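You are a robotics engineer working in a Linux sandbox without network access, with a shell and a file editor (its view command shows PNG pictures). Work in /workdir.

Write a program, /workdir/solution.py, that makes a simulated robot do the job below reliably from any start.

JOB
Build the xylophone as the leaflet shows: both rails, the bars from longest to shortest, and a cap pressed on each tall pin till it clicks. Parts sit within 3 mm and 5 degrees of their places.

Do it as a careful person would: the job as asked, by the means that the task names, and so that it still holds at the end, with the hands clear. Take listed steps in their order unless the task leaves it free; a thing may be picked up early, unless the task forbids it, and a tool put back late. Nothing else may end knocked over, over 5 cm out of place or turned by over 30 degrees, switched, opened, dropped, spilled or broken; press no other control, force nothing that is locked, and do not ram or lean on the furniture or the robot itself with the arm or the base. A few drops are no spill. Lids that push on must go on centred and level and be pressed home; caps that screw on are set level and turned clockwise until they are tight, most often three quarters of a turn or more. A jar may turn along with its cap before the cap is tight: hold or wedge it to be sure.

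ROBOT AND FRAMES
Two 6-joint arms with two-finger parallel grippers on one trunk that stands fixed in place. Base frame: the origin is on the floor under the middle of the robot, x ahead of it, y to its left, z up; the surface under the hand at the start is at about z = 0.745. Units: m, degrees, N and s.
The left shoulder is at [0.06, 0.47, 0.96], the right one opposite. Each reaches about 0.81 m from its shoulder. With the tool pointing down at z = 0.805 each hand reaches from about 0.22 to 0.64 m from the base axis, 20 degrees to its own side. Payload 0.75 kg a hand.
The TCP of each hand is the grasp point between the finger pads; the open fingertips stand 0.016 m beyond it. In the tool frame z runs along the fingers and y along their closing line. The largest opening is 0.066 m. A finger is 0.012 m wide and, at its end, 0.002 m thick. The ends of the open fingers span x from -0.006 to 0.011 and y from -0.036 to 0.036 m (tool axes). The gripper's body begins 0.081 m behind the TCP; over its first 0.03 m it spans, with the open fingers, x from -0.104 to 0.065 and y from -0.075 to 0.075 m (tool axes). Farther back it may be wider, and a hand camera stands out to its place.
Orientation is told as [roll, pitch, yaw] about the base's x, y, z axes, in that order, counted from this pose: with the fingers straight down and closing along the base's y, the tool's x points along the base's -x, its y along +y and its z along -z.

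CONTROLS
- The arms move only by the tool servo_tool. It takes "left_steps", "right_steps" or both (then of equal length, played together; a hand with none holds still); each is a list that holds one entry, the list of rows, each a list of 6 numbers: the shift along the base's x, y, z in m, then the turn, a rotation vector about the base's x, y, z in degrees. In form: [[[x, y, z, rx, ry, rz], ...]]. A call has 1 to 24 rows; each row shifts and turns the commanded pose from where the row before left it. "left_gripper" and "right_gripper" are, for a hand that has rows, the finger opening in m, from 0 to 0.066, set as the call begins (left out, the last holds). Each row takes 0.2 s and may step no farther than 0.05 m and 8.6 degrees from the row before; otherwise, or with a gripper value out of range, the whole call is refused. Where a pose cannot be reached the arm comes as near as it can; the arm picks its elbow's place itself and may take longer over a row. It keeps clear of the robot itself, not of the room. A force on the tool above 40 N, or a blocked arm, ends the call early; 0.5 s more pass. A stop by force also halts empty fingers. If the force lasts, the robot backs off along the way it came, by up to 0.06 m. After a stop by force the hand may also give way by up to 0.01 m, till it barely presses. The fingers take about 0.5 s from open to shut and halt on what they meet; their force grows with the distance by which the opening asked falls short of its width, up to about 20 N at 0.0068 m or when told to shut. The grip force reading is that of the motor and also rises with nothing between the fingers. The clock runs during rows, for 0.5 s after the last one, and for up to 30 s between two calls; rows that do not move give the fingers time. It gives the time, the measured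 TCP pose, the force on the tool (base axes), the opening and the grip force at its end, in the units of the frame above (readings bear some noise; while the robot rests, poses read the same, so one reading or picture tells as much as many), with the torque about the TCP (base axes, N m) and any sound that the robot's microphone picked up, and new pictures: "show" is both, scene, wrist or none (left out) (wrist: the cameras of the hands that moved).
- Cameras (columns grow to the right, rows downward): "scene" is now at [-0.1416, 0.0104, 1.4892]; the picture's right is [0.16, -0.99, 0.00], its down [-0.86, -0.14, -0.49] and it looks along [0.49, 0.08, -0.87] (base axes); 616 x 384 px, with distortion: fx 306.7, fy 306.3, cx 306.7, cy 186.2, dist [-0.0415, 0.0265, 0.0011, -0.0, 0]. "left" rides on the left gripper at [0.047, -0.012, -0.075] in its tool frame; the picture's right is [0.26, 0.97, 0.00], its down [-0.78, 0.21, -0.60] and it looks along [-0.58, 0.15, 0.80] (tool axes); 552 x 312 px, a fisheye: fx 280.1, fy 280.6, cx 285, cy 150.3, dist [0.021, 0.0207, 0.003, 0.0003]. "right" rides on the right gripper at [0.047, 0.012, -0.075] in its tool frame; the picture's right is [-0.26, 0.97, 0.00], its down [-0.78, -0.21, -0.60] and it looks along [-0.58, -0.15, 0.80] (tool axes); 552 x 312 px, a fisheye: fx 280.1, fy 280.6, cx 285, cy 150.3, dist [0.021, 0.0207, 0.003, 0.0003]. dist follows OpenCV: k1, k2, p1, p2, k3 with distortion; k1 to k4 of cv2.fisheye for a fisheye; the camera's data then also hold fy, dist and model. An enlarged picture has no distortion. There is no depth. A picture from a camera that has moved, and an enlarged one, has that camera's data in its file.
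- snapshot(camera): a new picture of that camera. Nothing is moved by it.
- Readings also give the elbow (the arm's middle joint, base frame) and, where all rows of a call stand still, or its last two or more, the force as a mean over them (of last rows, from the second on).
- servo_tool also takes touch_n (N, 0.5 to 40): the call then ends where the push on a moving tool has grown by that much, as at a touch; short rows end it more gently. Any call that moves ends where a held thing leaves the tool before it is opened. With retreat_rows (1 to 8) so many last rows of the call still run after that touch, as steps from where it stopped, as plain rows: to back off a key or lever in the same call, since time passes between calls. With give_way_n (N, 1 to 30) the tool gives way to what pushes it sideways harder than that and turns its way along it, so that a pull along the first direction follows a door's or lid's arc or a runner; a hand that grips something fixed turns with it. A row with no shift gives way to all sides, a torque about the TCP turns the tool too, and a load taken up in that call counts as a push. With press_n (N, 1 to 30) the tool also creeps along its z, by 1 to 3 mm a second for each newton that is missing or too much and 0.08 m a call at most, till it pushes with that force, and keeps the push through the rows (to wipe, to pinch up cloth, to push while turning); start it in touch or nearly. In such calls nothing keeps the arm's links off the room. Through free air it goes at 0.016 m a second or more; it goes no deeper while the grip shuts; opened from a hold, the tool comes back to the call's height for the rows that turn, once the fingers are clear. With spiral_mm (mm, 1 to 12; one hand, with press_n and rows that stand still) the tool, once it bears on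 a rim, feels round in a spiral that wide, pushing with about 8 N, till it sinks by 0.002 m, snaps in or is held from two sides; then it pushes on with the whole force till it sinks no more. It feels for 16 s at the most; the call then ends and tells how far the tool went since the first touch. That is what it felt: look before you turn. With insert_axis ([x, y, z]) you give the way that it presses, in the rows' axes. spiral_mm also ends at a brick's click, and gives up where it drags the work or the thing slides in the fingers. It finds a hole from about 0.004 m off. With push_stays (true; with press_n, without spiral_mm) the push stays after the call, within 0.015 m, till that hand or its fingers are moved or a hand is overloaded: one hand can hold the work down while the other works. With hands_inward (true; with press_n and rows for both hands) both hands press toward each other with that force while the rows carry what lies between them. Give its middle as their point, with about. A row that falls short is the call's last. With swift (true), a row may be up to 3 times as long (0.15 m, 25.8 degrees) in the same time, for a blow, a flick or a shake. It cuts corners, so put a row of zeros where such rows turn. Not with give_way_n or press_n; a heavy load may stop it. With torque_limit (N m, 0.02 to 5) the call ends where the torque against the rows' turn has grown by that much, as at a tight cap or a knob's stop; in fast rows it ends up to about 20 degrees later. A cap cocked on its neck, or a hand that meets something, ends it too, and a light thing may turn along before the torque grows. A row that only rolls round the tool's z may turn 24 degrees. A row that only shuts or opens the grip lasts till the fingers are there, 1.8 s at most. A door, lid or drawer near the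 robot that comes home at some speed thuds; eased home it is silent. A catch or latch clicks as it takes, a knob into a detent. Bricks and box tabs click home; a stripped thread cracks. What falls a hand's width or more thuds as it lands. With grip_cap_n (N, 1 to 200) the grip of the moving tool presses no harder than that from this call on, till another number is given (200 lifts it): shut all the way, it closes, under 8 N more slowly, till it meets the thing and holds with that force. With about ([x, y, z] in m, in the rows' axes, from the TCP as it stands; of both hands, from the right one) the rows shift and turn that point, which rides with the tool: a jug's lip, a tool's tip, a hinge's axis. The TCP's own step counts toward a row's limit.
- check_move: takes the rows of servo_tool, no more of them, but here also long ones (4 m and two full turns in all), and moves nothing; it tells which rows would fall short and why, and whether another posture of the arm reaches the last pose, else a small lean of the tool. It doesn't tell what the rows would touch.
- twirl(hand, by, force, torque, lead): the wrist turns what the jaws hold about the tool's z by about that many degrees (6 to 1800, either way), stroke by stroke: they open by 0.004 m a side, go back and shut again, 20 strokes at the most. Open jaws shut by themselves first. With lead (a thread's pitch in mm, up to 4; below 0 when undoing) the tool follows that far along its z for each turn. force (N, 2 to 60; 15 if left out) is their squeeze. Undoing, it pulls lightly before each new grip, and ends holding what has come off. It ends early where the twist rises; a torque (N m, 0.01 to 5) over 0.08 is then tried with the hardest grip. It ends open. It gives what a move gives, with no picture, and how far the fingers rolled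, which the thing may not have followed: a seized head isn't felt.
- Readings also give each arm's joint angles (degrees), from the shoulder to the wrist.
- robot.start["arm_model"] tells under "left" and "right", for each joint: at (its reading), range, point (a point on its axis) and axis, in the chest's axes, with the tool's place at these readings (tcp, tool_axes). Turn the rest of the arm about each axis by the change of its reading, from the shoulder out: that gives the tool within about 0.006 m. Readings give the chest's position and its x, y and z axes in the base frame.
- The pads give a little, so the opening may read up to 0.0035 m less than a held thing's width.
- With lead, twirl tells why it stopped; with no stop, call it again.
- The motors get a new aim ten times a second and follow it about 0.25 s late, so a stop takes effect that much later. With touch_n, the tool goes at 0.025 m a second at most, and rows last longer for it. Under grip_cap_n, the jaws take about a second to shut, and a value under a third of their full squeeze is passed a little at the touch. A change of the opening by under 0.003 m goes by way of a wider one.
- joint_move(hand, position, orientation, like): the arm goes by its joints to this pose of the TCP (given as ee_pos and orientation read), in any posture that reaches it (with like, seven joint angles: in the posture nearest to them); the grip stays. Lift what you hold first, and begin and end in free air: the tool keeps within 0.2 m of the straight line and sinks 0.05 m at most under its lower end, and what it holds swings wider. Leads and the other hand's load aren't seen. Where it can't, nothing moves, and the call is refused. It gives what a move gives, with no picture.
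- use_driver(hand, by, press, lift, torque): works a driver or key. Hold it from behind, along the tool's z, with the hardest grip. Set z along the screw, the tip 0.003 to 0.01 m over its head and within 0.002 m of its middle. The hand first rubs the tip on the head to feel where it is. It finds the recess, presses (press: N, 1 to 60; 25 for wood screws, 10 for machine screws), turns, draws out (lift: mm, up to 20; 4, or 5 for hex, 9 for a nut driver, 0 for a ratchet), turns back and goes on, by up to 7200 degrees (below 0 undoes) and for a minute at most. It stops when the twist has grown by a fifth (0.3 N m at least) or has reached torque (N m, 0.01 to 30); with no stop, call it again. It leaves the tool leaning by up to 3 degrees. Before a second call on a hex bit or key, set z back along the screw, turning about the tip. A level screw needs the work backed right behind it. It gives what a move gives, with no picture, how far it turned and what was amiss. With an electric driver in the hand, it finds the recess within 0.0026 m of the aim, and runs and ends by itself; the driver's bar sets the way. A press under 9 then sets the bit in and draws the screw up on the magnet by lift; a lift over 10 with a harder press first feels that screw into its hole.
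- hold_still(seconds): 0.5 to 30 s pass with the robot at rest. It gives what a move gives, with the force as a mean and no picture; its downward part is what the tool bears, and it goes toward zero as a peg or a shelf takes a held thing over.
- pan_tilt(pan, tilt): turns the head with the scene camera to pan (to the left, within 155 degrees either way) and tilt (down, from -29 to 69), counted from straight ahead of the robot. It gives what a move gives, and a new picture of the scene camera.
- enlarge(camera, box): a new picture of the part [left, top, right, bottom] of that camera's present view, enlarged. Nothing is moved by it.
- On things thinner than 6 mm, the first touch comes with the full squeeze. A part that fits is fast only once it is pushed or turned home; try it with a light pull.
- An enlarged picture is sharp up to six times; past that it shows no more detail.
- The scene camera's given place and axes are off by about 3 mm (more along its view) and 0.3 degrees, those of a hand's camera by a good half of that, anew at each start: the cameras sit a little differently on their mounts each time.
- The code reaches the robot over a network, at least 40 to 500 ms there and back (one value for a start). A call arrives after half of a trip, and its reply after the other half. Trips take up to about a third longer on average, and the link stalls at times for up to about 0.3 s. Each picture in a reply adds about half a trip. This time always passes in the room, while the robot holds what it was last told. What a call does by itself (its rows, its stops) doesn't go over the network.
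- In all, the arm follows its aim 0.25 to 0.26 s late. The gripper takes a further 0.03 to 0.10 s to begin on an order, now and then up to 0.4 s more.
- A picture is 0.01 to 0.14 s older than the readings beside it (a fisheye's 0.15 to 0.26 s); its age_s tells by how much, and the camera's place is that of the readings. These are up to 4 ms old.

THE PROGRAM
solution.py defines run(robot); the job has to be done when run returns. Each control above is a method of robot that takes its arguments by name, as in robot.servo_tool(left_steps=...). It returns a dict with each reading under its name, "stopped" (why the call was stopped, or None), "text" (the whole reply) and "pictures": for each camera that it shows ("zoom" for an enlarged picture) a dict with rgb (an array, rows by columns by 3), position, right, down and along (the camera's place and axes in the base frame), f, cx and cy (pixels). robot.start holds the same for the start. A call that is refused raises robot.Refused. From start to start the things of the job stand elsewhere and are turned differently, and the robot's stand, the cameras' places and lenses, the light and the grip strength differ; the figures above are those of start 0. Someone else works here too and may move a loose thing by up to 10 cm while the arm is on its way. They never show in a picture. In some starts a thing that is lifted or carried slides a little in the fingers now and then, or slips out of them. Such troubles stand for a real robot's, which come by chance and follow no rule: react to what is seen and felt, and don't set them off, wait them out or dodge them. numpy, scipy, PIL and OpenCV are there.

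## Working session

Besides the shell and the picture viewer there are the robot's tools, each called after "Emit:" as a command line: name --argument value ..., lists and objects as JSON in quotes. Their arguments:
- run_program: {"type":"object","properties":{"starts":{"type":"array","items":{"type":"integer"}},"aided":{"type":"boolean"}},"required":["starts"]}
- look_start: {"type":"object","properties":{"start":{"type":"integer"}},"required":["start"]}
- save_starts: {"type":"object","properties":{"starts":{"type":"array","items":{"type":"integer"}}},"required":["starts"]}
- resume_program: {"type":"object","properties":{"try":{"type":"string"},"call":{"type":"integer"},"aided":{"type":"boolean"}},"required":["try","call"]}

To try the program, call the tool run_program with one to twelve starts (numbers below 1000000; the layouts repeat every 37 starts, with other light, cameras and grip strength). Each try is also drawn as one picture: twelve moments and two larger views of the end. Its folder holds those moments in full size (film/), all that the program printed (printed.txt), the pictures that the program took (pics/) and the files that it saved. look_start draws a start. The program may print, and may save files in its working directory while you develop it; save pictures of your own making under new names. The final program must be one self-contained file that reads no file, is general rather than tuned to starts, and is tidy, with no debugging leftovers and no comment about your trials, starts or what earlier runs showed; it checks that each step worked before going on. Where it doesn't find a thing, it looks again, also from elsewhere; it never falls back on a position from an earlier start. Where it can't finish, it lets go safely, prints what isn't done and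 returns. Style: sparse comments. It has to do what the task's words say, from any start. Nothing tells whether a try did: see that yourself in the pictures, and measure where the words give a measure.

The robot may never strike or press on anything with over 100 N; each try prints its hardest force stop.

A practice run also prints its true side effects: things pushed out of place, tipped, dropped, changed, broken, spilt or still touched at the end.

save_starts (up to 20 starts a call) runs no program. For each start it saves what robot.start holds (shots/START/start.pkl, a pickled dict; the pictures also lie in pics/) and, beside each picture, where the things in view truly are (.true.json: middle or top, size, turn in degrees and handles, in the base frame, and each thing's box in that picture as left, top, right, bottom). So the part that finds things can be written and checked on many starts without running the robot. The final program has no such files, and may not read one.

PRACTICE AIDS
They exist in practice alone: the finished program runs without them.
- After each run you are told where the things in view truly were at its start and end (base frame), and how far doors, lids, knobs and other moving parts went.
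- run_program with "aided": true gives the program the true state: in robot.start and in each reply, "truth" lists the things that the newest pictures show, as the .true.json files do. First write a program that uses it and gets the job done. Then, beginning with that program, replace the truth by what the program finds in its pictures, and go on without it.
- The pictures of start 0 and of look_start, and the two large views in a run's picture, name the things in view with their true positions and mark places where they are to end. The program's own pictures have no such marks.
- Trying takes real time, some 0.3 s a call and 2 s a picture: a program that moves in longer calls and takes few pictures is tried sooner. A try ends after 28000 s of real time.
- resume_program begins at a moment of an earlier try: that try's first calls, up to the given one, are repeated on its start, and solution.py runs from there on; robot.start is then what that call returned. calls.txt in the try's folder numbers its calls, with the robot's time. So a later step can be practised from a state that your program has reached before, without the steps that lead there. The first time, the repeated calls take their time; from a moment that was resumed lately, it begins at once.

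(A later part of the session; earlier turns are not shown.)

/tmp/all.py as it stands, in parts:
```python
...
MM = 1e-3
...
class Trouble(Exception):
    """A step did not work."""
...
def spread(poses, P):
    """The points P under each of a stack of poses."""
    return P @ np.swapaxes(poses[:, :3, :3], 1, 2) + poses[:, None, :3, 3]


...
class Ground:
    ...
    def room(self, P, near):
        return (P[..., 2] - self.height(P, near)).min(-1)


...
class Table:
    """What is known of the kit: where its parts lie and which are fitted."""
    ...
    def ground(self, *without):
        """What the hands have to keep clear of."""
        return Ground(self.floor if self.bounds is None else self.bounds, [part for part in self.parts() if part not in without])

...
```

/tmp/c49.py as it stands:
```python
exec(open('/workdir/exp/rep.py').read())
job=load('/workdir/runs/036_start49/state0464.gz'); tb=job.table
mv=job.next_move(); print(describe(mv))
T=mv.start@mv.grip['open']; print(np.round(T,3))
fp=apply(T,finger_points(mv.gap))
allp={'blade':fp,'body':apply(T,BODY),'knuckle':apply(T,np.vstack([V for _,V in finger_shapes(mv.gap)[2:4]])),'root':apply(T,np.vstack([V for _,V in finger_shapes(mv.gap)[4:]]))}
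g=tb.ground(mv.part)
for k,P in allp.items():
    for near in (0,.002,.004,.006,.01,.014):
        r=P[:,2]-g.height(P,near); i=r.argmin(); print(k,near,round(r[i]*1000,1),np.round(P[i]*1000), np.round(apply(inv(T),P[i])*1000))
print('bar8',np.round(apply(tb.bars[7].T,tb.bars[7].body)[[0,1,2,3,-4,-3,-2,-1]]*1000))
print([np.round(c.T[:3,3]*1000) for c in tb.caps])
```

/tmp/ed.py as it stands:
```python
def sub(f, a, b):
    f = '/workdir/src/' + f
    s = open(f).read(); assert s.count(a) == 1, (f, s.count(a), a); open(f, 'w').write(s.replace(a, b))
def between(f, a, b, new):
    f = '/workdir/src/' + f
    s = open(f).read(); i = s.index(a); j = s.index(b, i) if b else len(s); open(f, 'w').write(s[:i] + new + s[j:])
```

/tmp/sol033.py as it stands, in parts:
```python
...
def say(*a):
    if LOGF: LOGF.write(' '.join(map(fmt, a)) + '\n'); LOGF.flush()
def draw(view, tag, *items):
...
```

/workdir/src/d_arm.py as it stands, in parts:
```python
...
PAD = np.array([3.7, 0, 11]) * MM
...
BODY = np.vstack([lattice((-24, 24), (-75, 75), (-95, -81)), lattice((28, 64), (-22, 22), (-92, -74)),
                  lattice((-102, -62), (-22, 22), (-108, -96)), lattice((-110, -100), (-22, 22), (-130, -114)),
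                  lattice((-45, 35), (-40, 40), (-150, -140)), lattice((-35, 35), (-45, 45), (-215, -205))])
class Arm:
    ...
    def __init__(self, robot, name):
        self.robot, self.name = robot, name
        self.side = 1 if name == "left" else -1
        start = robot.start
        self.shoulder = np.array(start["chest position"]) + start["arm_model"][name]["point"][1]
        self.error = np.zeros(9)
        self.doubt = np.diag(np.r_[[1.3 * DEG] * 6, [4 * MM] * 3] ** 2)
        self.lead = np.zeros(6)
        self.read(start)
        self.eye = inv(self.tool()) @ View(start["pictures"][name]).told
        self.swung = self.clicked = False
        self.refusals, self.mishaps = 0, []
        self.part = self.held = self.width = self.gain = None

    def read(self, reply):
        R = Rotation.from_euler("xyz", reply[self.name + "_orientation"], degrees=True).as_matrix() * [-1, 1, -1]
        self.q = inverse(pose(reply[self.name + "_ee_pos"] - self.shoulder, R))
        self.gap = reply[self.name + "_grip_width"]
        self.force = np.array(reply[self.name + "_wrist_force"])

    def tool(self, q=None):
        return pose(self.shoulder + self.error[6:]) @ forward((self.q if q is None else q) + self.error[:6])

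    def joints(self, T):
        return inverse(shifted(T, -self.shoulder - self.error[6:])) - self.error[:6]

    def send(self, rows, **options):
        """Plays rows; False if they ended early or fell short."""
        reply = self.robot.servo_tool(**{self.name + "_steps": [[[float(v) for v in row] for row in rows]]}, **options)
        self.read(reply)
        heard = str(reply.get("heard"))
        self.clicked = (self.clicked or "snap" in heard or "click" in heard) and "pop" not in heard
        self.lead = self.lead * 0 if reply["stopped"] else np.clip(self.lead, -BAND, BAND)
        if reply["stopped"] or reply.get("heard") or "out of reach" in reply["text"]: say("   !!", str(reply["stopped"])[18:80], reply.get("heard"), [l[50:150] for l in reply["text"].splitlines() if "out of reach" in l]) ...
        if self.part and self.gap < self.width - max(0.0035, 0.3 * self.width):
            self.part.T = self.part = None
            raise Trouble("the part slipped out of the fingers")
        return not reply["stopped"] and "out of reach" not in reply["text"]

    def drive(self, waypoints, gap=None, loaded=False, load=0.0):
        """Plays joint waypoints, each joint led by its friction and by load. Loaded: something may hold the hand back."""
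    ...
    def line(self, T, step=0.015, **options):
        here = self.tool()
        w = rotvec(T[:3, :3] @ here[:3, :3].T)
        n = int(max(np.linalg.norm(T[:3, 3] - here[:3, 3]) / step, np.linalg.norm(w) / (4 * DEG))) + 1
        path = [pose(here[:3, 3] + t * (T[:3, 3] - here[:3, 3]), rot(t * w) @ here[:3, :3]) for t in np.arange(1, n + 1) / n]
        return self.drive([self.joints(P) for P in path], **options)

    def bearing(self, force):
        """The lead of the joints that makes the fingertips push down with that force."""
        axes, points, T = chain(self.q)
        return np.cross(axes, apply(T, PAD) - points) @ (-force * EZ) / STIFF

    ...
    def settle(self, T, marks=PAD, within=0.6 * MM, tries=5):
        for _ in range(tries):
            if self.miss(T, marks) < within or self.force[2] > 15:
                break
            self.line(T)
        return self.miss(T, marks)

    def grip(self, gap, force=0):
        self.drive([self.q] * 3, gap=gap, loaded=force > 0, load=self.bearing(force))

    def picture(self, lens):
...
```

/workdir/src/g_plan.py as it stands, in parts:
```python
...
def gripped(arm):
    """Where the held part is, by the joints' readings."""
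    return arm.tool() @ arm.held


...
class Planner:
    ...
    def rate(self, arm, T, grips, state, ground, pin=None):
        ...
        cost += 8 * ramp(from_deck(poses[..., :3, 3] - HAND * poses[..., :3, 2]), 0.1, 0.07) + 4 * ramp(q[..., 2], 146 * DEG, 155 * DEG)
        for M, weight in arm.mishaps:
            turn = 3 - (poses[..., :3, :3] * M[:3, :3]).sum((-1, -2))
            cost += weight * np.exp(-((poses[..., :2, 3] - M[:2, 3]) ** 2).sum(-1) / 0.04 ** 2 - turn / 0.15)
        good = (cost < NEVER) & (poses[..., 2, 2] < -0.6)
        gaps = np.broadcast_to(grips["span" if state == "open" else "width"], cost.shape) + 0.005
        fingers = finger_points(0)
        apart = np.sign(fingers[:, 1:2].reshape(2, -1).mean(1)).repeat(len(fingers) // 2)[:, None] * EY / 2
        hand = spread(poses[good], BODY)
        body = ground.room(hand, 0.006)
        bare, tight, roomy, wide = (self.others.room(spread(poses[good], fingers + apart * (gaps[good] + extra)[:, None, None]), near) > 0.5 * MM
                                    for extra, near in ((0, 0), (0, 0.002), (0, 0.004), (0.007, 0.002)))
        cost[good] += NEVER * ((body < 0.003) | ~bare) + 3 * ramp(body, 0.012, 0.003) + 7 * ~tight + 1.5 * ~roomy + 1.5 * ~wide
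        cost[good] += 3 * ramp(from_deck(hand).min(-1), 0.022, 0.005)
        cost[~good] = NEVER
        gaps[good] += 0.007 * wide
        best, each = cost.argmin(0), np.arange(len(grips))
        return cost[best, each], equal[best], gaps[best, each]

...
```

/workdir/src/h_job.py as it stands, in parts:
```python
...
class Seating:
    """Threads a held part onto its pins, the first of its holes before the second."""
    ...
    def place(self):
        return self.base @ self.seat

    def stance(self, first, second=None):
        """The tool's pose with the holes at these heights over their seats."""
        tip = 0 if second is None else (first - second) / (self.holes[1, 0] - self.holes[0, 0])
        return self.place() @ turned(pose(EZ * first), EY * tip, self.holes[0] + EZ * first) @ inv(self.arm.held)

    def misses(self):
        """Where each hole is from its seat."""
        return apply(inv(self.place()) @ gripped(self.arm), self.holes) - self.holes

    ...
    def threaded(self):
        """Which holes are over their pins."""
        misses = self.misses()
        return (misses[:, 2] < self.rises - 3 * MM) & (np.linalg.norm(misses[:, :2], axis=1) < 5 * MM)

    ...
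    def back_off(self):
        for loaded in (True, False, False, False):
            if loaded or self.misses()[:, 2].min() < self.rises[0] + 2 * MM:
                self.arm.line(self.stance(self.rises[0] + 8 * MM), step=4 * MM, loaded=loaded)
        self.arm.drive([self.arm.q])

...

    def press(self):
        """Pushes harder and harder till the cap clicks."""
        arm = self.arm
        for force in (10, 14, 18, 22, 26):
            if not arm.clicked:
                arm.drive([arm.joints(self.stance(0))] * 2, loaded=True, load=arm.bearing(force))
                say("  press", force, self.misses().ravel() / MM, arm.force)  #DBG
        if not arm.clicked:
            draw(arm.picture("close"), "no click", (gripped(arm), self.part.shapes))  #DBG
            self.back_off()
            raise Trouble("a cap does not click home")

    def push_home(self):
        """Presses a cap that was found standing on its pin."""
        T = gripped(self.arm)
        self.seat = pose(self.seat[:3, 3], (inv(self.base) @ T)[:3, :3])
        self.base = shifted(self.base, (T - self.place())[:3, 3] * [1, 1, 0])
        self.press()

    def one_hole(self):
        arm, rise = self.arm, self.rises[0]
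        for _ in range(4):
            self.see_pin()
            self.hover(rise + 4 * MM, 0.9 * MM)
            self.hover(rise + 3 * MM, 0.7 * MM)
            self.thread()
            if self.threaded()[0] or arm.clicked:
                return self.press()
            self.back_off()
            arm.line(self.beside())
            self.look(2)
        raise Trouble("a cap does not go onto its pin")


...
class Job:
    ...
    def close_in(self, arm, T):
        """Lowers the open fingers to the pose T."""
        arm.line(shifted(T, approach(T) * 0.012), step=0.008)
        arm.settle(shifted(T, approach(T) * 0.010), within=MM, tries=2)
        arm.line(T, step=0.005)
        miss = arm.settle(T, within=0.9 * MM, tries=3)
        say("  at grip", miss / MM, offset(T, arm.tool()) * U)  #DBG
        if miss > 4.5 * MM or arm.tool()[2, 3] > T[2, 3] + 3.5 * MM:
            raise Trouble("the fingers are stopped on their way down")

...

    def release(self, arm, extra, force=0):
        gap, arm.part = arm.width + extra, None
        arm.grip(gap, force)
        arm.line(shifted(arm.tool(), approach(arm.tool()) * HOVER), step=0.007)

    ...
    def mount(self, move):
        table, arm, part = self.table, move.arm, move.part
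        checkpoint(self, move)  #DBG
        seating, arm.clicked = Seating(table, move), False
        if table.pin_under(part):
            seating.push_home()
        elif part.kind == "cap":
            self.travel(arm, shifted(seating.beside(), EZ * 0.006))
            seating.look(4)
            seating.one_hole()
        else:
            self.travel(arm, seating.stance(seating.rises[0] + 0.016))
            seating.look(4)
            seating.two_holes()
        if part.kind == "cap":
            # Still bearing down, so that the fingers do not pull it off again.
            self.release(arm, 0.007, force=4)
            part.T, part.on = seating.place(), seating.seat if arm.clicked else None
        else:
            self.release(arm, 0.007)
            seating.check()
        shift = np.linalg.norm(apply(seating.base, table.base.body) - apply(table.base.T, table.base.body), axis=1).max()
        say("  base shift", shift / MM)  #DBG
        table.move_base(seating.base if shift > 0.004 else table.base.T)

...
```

View /tmp/m.png

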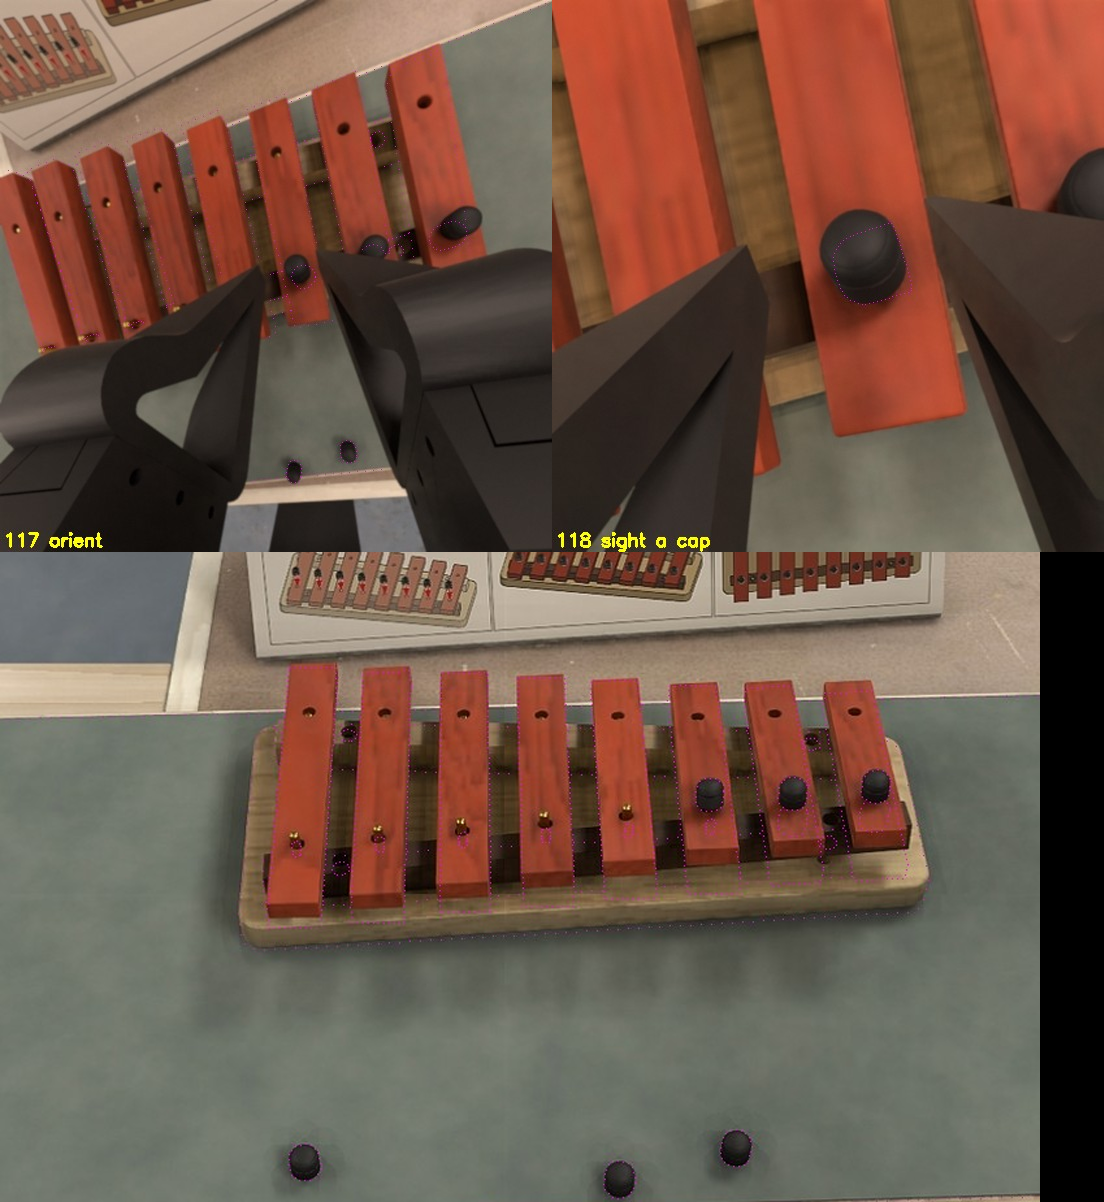

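```bash
cd /workdir; cat src/c_vision.py | sed -n 1,246p; cat exp/ed.py
```

```text
# ---------------------------------------------------------------- vision

FELT = np.array([0.957, 1.052, 0.991])


class View:
    """An enlarged (pinhole) picture and the pose of its camera."""

    def __init__(self, pic):
        self.rgb = np.asarray(pic["rgb"])[..., :3]
        self.f, self.c = float(pic["f"]), np.array([pic["cx"], pic["cy"]], float)
        u, _, vt = np.linalg.svd(np.array([pic["right"], pic["down"], pic["along"]], float).T)
        self.told = pose(pic["position"], u @ vt)
        self.T = self.told
        self.h, self.w = self.rgb.shape[:2]
        self.img = cv2.GaussianBlur(self.rgb.astype(np.float32), (0, 0), 0.7)
        self.hidden = np.zeros((self.h, self.w), np.uint8)
        # Where other bars lie, against which a bar's edge does not show.
        self.backdrop = self.hidden.copy()

    def pixels(self, P):
        return P[..., :2] / np.maximum(P[..., 2:], 1e-4) * self.f + self.c

    def project(self, P):
        return self.pixels(apply(inv(self.T), P))

    def ray(self, uv):
        uv = np.asarray(uv, float)
        return np.concatenate([(uv - self.c) / self.f, np.ones(uv.shape[:-1] + (1,))], -1) @ self.T[:3, :3].T

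    def on_plane(self, uv, z):
        d = self.ray(uv)
        return self.T[:3, 3] + d * (z - self.T[2, 3]) / d[..., 2:]

    def inside(self, uv, margin=0):
        return np.all((uv >= margin) & (uv <= np.array([self.w, self.h]) - 1 - margin), -1)

    def sample(self, img, uv, how=cv2.INTER_LINEAR):
        uv = np.asarray(uv, np.float32)
        return cv2.remap(img, uv[..., 0], uv[..., 1], how, borderMode=cv2.BORDER_REPLICATE)

    def balance(self, gain=None):
        """Takes out the camera's colour cast; without a gain, it is found from the mat's felt."""
        if gain is None:
            x, y = np.meshgrid(np.linspace(0.33, 0.6, 50), np.linspace(-0.35, 0.35, 120))
            uv = self.project(np.dstack([x, y, np.full_like(x, MAT)]))
            colours = self.sample(self.img, uv)[self.inside(uv) & (self.sample(self.hidden, uv, cv2.INTER_NEAREST) == 0)]
            rg = tints(colours)[0]
            usual = np.median(colours[rg <= np.percentile(rg, 40)], 0) + 1e-3
            gain = np.clip(FELT * usual.mean() / usual, 0.8, 1.25).astype(np.float32)
        self.img *= gain
        return gain

    def paint(self, mask, V, value=1):
        """Fills the outline of a convex body given in the camera's axes."""
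        V = V[V[:, 2] > 0.004]
        if len(V) > 2:
            hull = cv2.convexHull(np.clip(self.pixels(V), -2e4, 2e4).astype(np.float32))
            cv2.fillConvexPoly(mask, np.round(hull * 8).astype(np.int32), value, shift=3)
        return mask


def tints(c):
    """Red-green balance, warmth and log brightness of colours."""
    s = c.sum(-1) + 12
    return (c[..., 0] - c[..., 1]) / s, (c[..., 0] - c[..., 2]) / s, np.log(s)


def ramp(x, lo, hi):
    return np.clip((x - lo) / (hi - lo), 0, 1)


def edge_score(kind, a, b):
    """How well colours a (inside) and b (outside) fit the outline of that kind of thing."""
    (rg, warm, lum), (rg2, warm2, lum2) = tints(a), tints(b)
    if kind == "red":
        return ramp(rg, 0.12, 0.2) * ramp(rg - rg2, 0.03, 0.3) * ramp(rg2, 0.3, 0.2)
    if kind == "green":
        return ramp(-rg, 0.07, 0.14) * ramp(rg2 - rg, 0.04, 0.3)
    if kind == "hole":
        return ramp(lum2 - lum, 0.1, 0.8) * ramp(rg2, -0.02, 0.02)
    if kind == "black":
        return ramp(lum2 - lum, 0.1, 0.9) * ramp(np.abs(rg), 0.14, 0.08)
    if kind == "brass":
        return ramp(warm, 0.14, 0.25) * ramp(np.maximum(warm - warm2, rg2 - rg), 0.03, 0.35) * ramp(rg, 0.26, 0.2)
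    if kind == "felt":
        return ramp(warm2 - warm, 0.02, 0.08) * ramp(lum2 - lum, 0.05, 0.3) * ramp(np.abs(rg + 0.025), 0.06, 0.04) * ramp(rg2, 0.14, 0.1)
    if kind == "dowel":
        return ramp(rg - rg2, 0.008, 0.06) * ramp(warm2, 0.02, 0.06)
    if kind == "walnut":
        return ramp(rg, 0.03, 0.07) * ramp(rg, 0.26, 0.2) * np.maximum(ramp(lum2 - lum, 0.1, 0.9), ramp(rg - rg2, 0.04, 0.16))
    return ramp(warm, 0.04, 0.08) * ramp(warm - warm2, 0.03, 0.16) * ramp(rg, 0.16, 0.12)


def outline(view, C, shapes, cover=(), step=5.0):
    """Points on the visible outlines of shapes posed at C in the camera: (kind, points, normals, width)."""
    out = []
    blocked = view.hidden.copy()
    for V in cover:
        view.paint(blocked, V)
    layer = np.zeros_like(blocked)
    seen = []
    for k, (kind, V) in enumerate(shapes):
        P = apply(C, V)
        front = P[:, 2] > 0.012
        if front.sum() < 3 or (kind == "hole" and unit(np.cross(P[4] - P[0], P[8] - P[4])) @ unit(P[0]) > -0.3):
            continue
        uv = view.pixels(P[front])
        if (uv.max(0) < 0).any() or (uv.min(0) > [view.w, view.h]).any():
            continue
        seen.append((k, kind, V[front], P[front], uv))
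        view.paint(layer, P, k + 1)
    for k, kind, V, P, uv in (entry for entry in seen if entry[1]):
        i = cv2.convexHull(uv.astype(np.float32), returnPoints=False)[:, 0]
        j = np.roll(i, -1)
        d = uv[j] - uv[i]
        length = np.linalg.norm(d, axis=1) + 1e-9
        run = np.r_[0, np.cumsum(length)]
        width = 4 * cv2.contourArea(uv[i].astype(np.float32)) / run[-1]
        s = np.arange(0.5, min(run[-1], 4e4), min(step, run[-1] / 12) * (2 if width > 60 and run[-1] > 500 else 1))
        e = np.clip(np.searchsorted(run, s) - 1, 0, len(i) - 1)
        t = (s - run[e]) / length[e]
        za, zb = P[i[e], 2], P[j[e], 2]
        t = (t * za / (t * za + (1 - t) * zb))[:, None]
        X = V[i[e]] * (1 - t) + V[j[e]] * t
        at = view.pixels(apply(C, X))
        n = d[e, ::-1] * [1, -1] / length[e, None]
        n *= np.sign(((at - uv[i].mean(0)) * n).sum(1))[:, None]
        ok = view.inside(at, 3)
        for side in (-1.5, 1.5):
            x, y = np.clip(np.round(at + side * n), 0, [view.w - 1, view.h - 1]).astype(int).T
            ok &= (blocked[y, x] == 0) & ((layer[y, x] <= k + 1) | (side > 0)) & ((view.backdrop[y, x] == 0) | (kind != "red"))
        if ok.any():
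            out.append((kind, X[ok], n[ok], width))
    return out


def find_edges(view, C, lines, reach):
    """Looks along each normal for the edge; gives points, normals, pixels, weights and kinds."""
    found = []
    for kind in {line[0] for line in lines}:
        X, n = (np.vstack([line[k] for line in lines if line[0] == kind]) for k in (1, 2))
        at = view.pixels(apply(C, X))
        r = int(np.ceil(reach))
        s = np.arange(-r - 3, r + 4)
        colours = view.sample(view.img, at[:, None] + s[:, None] * n[:, None])
        score = edge_score(kind, colours[:, 1:-5], colours[:, 5:-1])
        jump = np.linalg.norm(colours[:, 2:-4] - colours[:, 4:-2], axis=2)
        score = score * (0.6 + 0.4 * jump / (jump.max(1, keepdims=True) + 1e-6))
        best = (score * (1 - 0.4 * (s[3:-3] / (r + 1)) ** 2)).argmax(1)
        rows = np.arange(len(X))
        near = colours[rows[:, None], best[:, None] + np.arange(7)]
        span = near[:, 0] - near[:, -1]
        part = ((near - near[:, -1:]) * span[:, None]).sum(2) / ((span ** 2).sum(1, keepdims=True) + 1e-6)
        fine = np.clip(np.clip(part, 0, 1).sum(1) - 3.5, -1.5, 1.5)
        uv = at + (s[3:-3][best] + fine)[:, None] * n
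        x, y = np.clip(np.round(uv), 0, [view.w - 1, view.h - 1]).astype(int).T
        weight = ramp(score[rows, best], 0.08, 0.4) * (view.hidden[y, x] == 0) * view.inside(uv, 2)
        found.append((X, n, uv, weight, np.full(len(X), kind)))
    return [np.concatenate(column) for column in zip(*found)]


class Fit:
    def __init__(self, C, info, share, count, rms):
        self.C, self.info, self.share, self.count, self.rms = C, info, share, count, rms
        self.T, self.doubt, self.kinds = None, 0.0, {}

    def good(self, share=0.5, count=25):
        return self.share >= share and self.count >= count

    def worth(self):
        return self.share * (1 - 0.25 * min(self.rms, 1.3) ** 2) - self.doubt


def fit_pose(view, C, shapes, sigma, reach=(10, 5, 3, 2), cover=(), prior=None):
    """Pose in the camera that lays the shapes' outlines on the picture's edges, held to a prior by sigma."""
    prior = C if prior is None else prior
    hold = np.diag(1 / np.asarray(sigma, float) ** 2)
    result = Fit(C, np.zeros((6, 6)), 0.0, 0, 9.0)
    for r in reach:
        lines = outline(view, C, shapes, cover)
        if not lines:
            return result
        X, n, uv, weight, kinds = find_edges(view, C, lines, r)
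        for scale in (max(0.5 * r, 0.8), max(0.3 * r, 0.7), max(0.2 * r, 0.6), max(0.2 * r, 0.6)):
            P = apply(C, X)
            miss = ((view.pixels(P) - uv) * n).sum(1)
            g = np.c_[n, -(n * P[:, :2]).sum(1) / P[:, 2]] * (view.f / P[:, 2:]) @ C[:3, :3]
            J = np.c_[g, np.cross(X, g)]
            w = weight / (1 + (miss / scale) ** 2) ** 2 / 4.0
            info = J.T @ (J * w[:, None])
            C = nudge(C, -np.linalg.solve(info + hold, J.T @ (w * miss) + hold @ offset(prior, C)))
        hit = (np.abs(miss) < 1.3) & (weight > 0.2)
        result = Fit(C, info, hit.mean(), int(hit.sum()), float(np.sqrt(np.mean(miss[hit] ** 2))) if hit.any() else 9.0)
        result.kinds = {kind: hit[kinds == kind].mean() for kind in set(kinds)}
    return result


def locate(view, T, shapes, about, sigma, far, cover=()):
    """Fits shapes that lie within far (m) of the pose T; sigma holds for the point about, in their axes."""
    C = inv(view.T) @ T @ pose(about)
    first = np.clip(far * view.f / np.linalg.norm(C[:3, 3]), 4, 36)
    reach = np.geomspace(first, 2, int(2 * np.log(first)) + 1)
    fit = fit_pose(view, C, moved(pose(-np.asarray(about)), shapes), sigma, reach, cover)
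    fit.T = view.T @ fit.C @ pose(-np.asarray(about))
    return fit


def colour_masks(img):
    rg, warm, lum = tints(img)
    return {"red": ramp(rg, 0.17, 0.23), "green": ramp(-rg, 0.09, 0.15),
            "wood": ramp(warm, 0.05, 0.09) * ramp(rg, 0.17, 0.13)}


def aim(view, C, shapes, angle, spins=(0,), cover=()):
    """Coarse search: the turn of the camera, up to angle, that best lays the shapes on like colours."""
    k = 3
    size = (view.w // k, view.h // k)
    blocked = view.hidden.copy()
    for V in cover:
        view.paint(blocked, V)
    free = cv2.resize((blocked == 0).astype(np.float32), size, interpolation=cv2.INTER_AREA)
    masks = colour_masks(cv2.resize(view.img, size, interpolation=cv2.INTER_AREA))
    pad = int(np.tan(angle) * view.f / k) + 1
    best = (-np.inf, C)
    for spin in spins:
        D = pose(R=rot(EZ * spin)) @ C
        total = 0
        for kind, gain in (("red", 1.0), ("green", 2.0), ("wood", 0.25)):
            drawn = np.zeros((view.h, view.w), np.uint8)
            for other, V in shapes:
                view.paint(drawn, apply(D, V), int(other == kind or (kind == "wood" and other in ("maple", "walnut", "dowel"))))
            if drawn.any():
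                drawn = cv2.resize(drawn.astype(np.float32), size, interpolation=cv2.INTER_AREA)
                drawn = drawn - 0.8 * cv2.blur(drawn, (15, 15))
                seen = np.pad(((masks[kind] - 0.3) * free).astype(np.float32), pad)
                total = total + gain * cv2.matchTemplate(seen, drawn, cv2.TM_CCORR)
        if np.ndim(total):
            y, x = np.unravel_index(total.argmax(), total.shape)
            if total[y, x] > best[0]:
                middle = np.array([view.w, view.h]) / 2
                a, b = (unit(np.r_[(m - view.c) / view.f, 1]) for m in (middle, middle + k * (np.array([x, y]) - pad)))
                best = (total[y, x], pose(R=rot(np.cross(a, b))) @ D)
    return best[1]
def sub(f, a, b):
    f = '/workdir/src/' + f
    s = open(f).read(); assert s.count(a) == 1, (f, s.count(a), a); open(f, 'w').write(s.replace(a, b))
def between(f, a, b, new):
    f = '/workdir/src/' + f
    s = open(f).read(); i = s.index(a); j = s.index(b, i) if b else len(s); open(f, 'w').write(s[:i] + new + s[j:])
```

```bash
cd /workdir
cat > /tmp/e1.py <<'E'
exec(open('/workdir/exp/ed.py').read())
sub('d_arm.py','''        self.swung = self.clicked = False
''','''        self.swung, self.heard = False, None
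''')
sub('d_arm.py','''        heard = str(reply.get("heard"))
        self.clicked = (self.clicked or "snap" in heard or "click" in heard) and "pop" not in heard
''','''        self.heard = next((sound for sound in ("pop", "snap", "click") if sound in str(reply.get("heard"))), self.heard)
''')
sub('d_arm.py','''    def grip(self, gap, force=0):
        self.drive([self.q] * 3, gap=gap, loaded=force > 0, load=self.bearing(force))
''','''    def grip(self, gap):
        self.drive([self.q] * 3, gap=gap)
''')
between('h_job.py','    def press(self):','    def push_home','''    def press(self):
        """Pushes harder and harder till the cap clicks, then eases off so that the hand will not sink as it opens."""
        arm = self.arm
        for force in (10, 14, 18, 22, 26):
            if arm.heard in (None, "pop"):
                arm.drive([arm.joints(self.stance(0))] * 2, loaded=True, load=arm.bearing(force))
                say("  press", force, self.misses().ravel() / MM, arm.force)  #DBG
        arm.drive([arm.q] * 2, loaded=True, load=arm.bearing(-2))

''')
sub('h_job.py','''        """Presses a cap that was found standing on its pin."""''','''        """Presses a cap that was found on its pin; one that is home already does not click again."""''')
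sub('h_job.py','''            if self.threaded()[0] or arm.clicked:
                return self.press()
            self.back_off()
''','''            if self.threaded()[0] or arm.heard:
                self.press()
                if arm.heard:
                    return
                draw(arm.picture("close"), "no click", (gripped(arm), self.part.shapes))  #DBG
                self.back_off()
                break
            self.back_off()
''')
sub('h_job.py','raise Trouble("a cap does not go onto its pin")','raise Trouble("a cap does not click onto its pin")')
sub('h_job.py','''    def release(self, arm, extra, force=0):
        gap, arm.part = arm.width + extra, None
        arm.grip(gap, force)
''','''    def release(self, arm, extra):
        gap, arm.part = arm.width + extra, None
        arm.grip(gap)
''')
sub('h_job.py','''        seating, arm.clicked = Seating(table, move), False
''','''        seating = Seating(table, move)
''')
sub('h_job.py','''            # Still bearing down, so that the fingers do not pull it off again.
            self.release(arm, 0.007, force=4)
            part.T, part.on = seating.place(), seating.seat if arm.clicked else None
''','''            self.release(arm, 0.005)
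            part.T, part.on, arm.heard = seating.place(), None if arm.heard == "pop" else seating.seat, None
''')
sub('h_job.py','''        arm.line(T, step=0.005)
        miss = arm.settle(T, within=0.9 * MM, tries=3)
''','''        arm.line(T, step=0.005)
        say("  down", (arm.tool()[2, 3] - T[2, 3]) / MM, arm.force)  #DBG
        miss = arm.settle(T, within=0.9 * MM, tries=3 * (arm.tool()[2, 3] < T[2, 3] + 0.007))
''')
sub('g_plan.py','''        hand = spread(poses[good], BODY)
        body = ground.room(hand, 0.006)
        bare, tight, roomy, wide = (self.others.room(spread(poses[good], fingers + apart * (gaps[good] + extra)[:, None, None]), near) > 0.5 * MM
                                    for extra, near in ((0, 0), (0, 0.002), (0, 0.004), (0.007, 0.002)))
''','''        # Away from their tips the fingers' place is less certain.
        stout = fingers + np.sign(fingers - PAD) * [0.1, 0.1, 0] * (PAD[2] - fingers[:, 2:]).clip(0)
        hand = spread(poses[good], BODY)
        body = ground.room(hand, 0.006)
        tests = (fingers, 0, 0), (fingers, 0, 0.002), (stout, 0, 0.004), (stout, 0.007, 0.002)
        bare, tight, roomy, wide = (self.others.room(spread(poses[good], P + apart * (gaps[good] + extra)[:, None, None]), near) > 0.5 * MM
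                                    for P, extra, near in tests)
''')
E
python3 /tmp/e1.py; ./mk.sh >/dev/null; grep -n "clicked" src/*; python3 /tmp/c49.py | head -14; cat exp/pano.py | head -20; cat exp/pl2.py
```

```text
right from 0.454,-0.209,0.756 t0 to seat u-2 z10 l30 c0 gap26 call0 t0
[[ 0.66 -0.64  0.38  0.45]
 [-0.56 -0.77 -0.32 -0.2 ]
 [ 0.5   0.   -0.87  0.77]
 [ 0.    0.    0.    1.  ]]
blade 0 3.2 [ 443. -217.  759.] [-1. 13. 16.]
blade 0.002 3.2 [ 443. -217.  759.] [-1. 13. 16.]
blade 0.004 3.2 [ 443. -217.  759.] [-1. 13. 16.]
blade 0.006 3.2 [ 443. -217.  759.] [-1. 13. 16.]
blade 0.01 3.2 [ 443. -217.  759.] [-1. 13. 16.]
blade 0.014 -9.4 [ 437. -155.  797.] [-21. -31. -39.]
body 0 25.6 [ 447. -106.  832.] [-24. -75. -81.]
body 0.002 25.6 [ 447. -106.  832.] [-24. -75. -81.]
body 0.004 25.6 [ 447. -106.  832.] [-24. -75. -81.]
exec(open('/workdir/exp/dev.py').read())
import json,time,os,re
exec(open('/workdir/src/z_debug.py').read().split('class Counted')[0].replace('def draw','def _draw'))
def pic(f):
    d=json.load(open(f[:-4]+'.json')); d['rgb']=cv2.imread(f)[...,::-1].copy(); return d
def panos(run):
    out=[]
    for f in sorted(glob.glob(run+'/pics/*_scene.png')):
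        k=int(os.path.basename(f).split('_')[0]); fs=[f'{run}/pics/{k+i:03d}_zoom.png' for i in range(1,9)]
        if k and all(map(os.path.exists,fs)): out.append((k,fs))
    return out
def truth(s):
    seen={}
    for c in ['scene','left','right']:
        for t in json.load(open(f'/workdir/shots/{s%37}/pics/000_{c}.true.json'))['things']: seen[(t['name'],tuple(t['centre']))]=t
    return list(seen.values())
exec(open('/workdir/exp/rep.py').read())
RUN={}
for r in sorted(glob.glob('/workdir/runs/02[7-9]*')+glob.glob('/workdir/runs/03*')+glob.glob('/workdir/runs/04*')):
    S=states(r)
    if S and min(S)<20: RUN[int(r.split('start')[1])%37]=S[min(S)]
for s in list(map(int,sys.argv[1:])) or sorted(RUN):
    j=load(RUN[s]); t=j.table; t0=time.time(); o=[]
    j.draw_base_in=lambda: (o.append('PULL'),t.move_base(shifted(t.base.T,-0.02*EX)))
    while t.free_pins() and len(o)<40:
        m=j.next_move()
        if m is None: o.append('NONE'+str([c.T[:3,3]*1000 for c in t.loose()])); break
        p=m.part; j.last=p; j.out=[m.arm]; d=describe(m).split()
        q=m.arm.joints(m.start@m.grip['open'])
        o.append(m.arm.name[0] if m.seat is not None and m.cost<4 and q[2]<144*DEG else p.name+':'+' '.join(d[:1]+d[2:4]+d[5:10]+d[13:])+' q3=%.0f d%.0f'%(q[2]/DEG,1000*from_deck(apply(m.start@m.grip['open'],BODY)).min()))
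        if m.seat is None: p.T=m.settled
        else: p.on=m.seat; t.move_base(t.base.T)
    print(s,'%.0fs'%(time.time()-t0),' '.join(o),flush=True)
```

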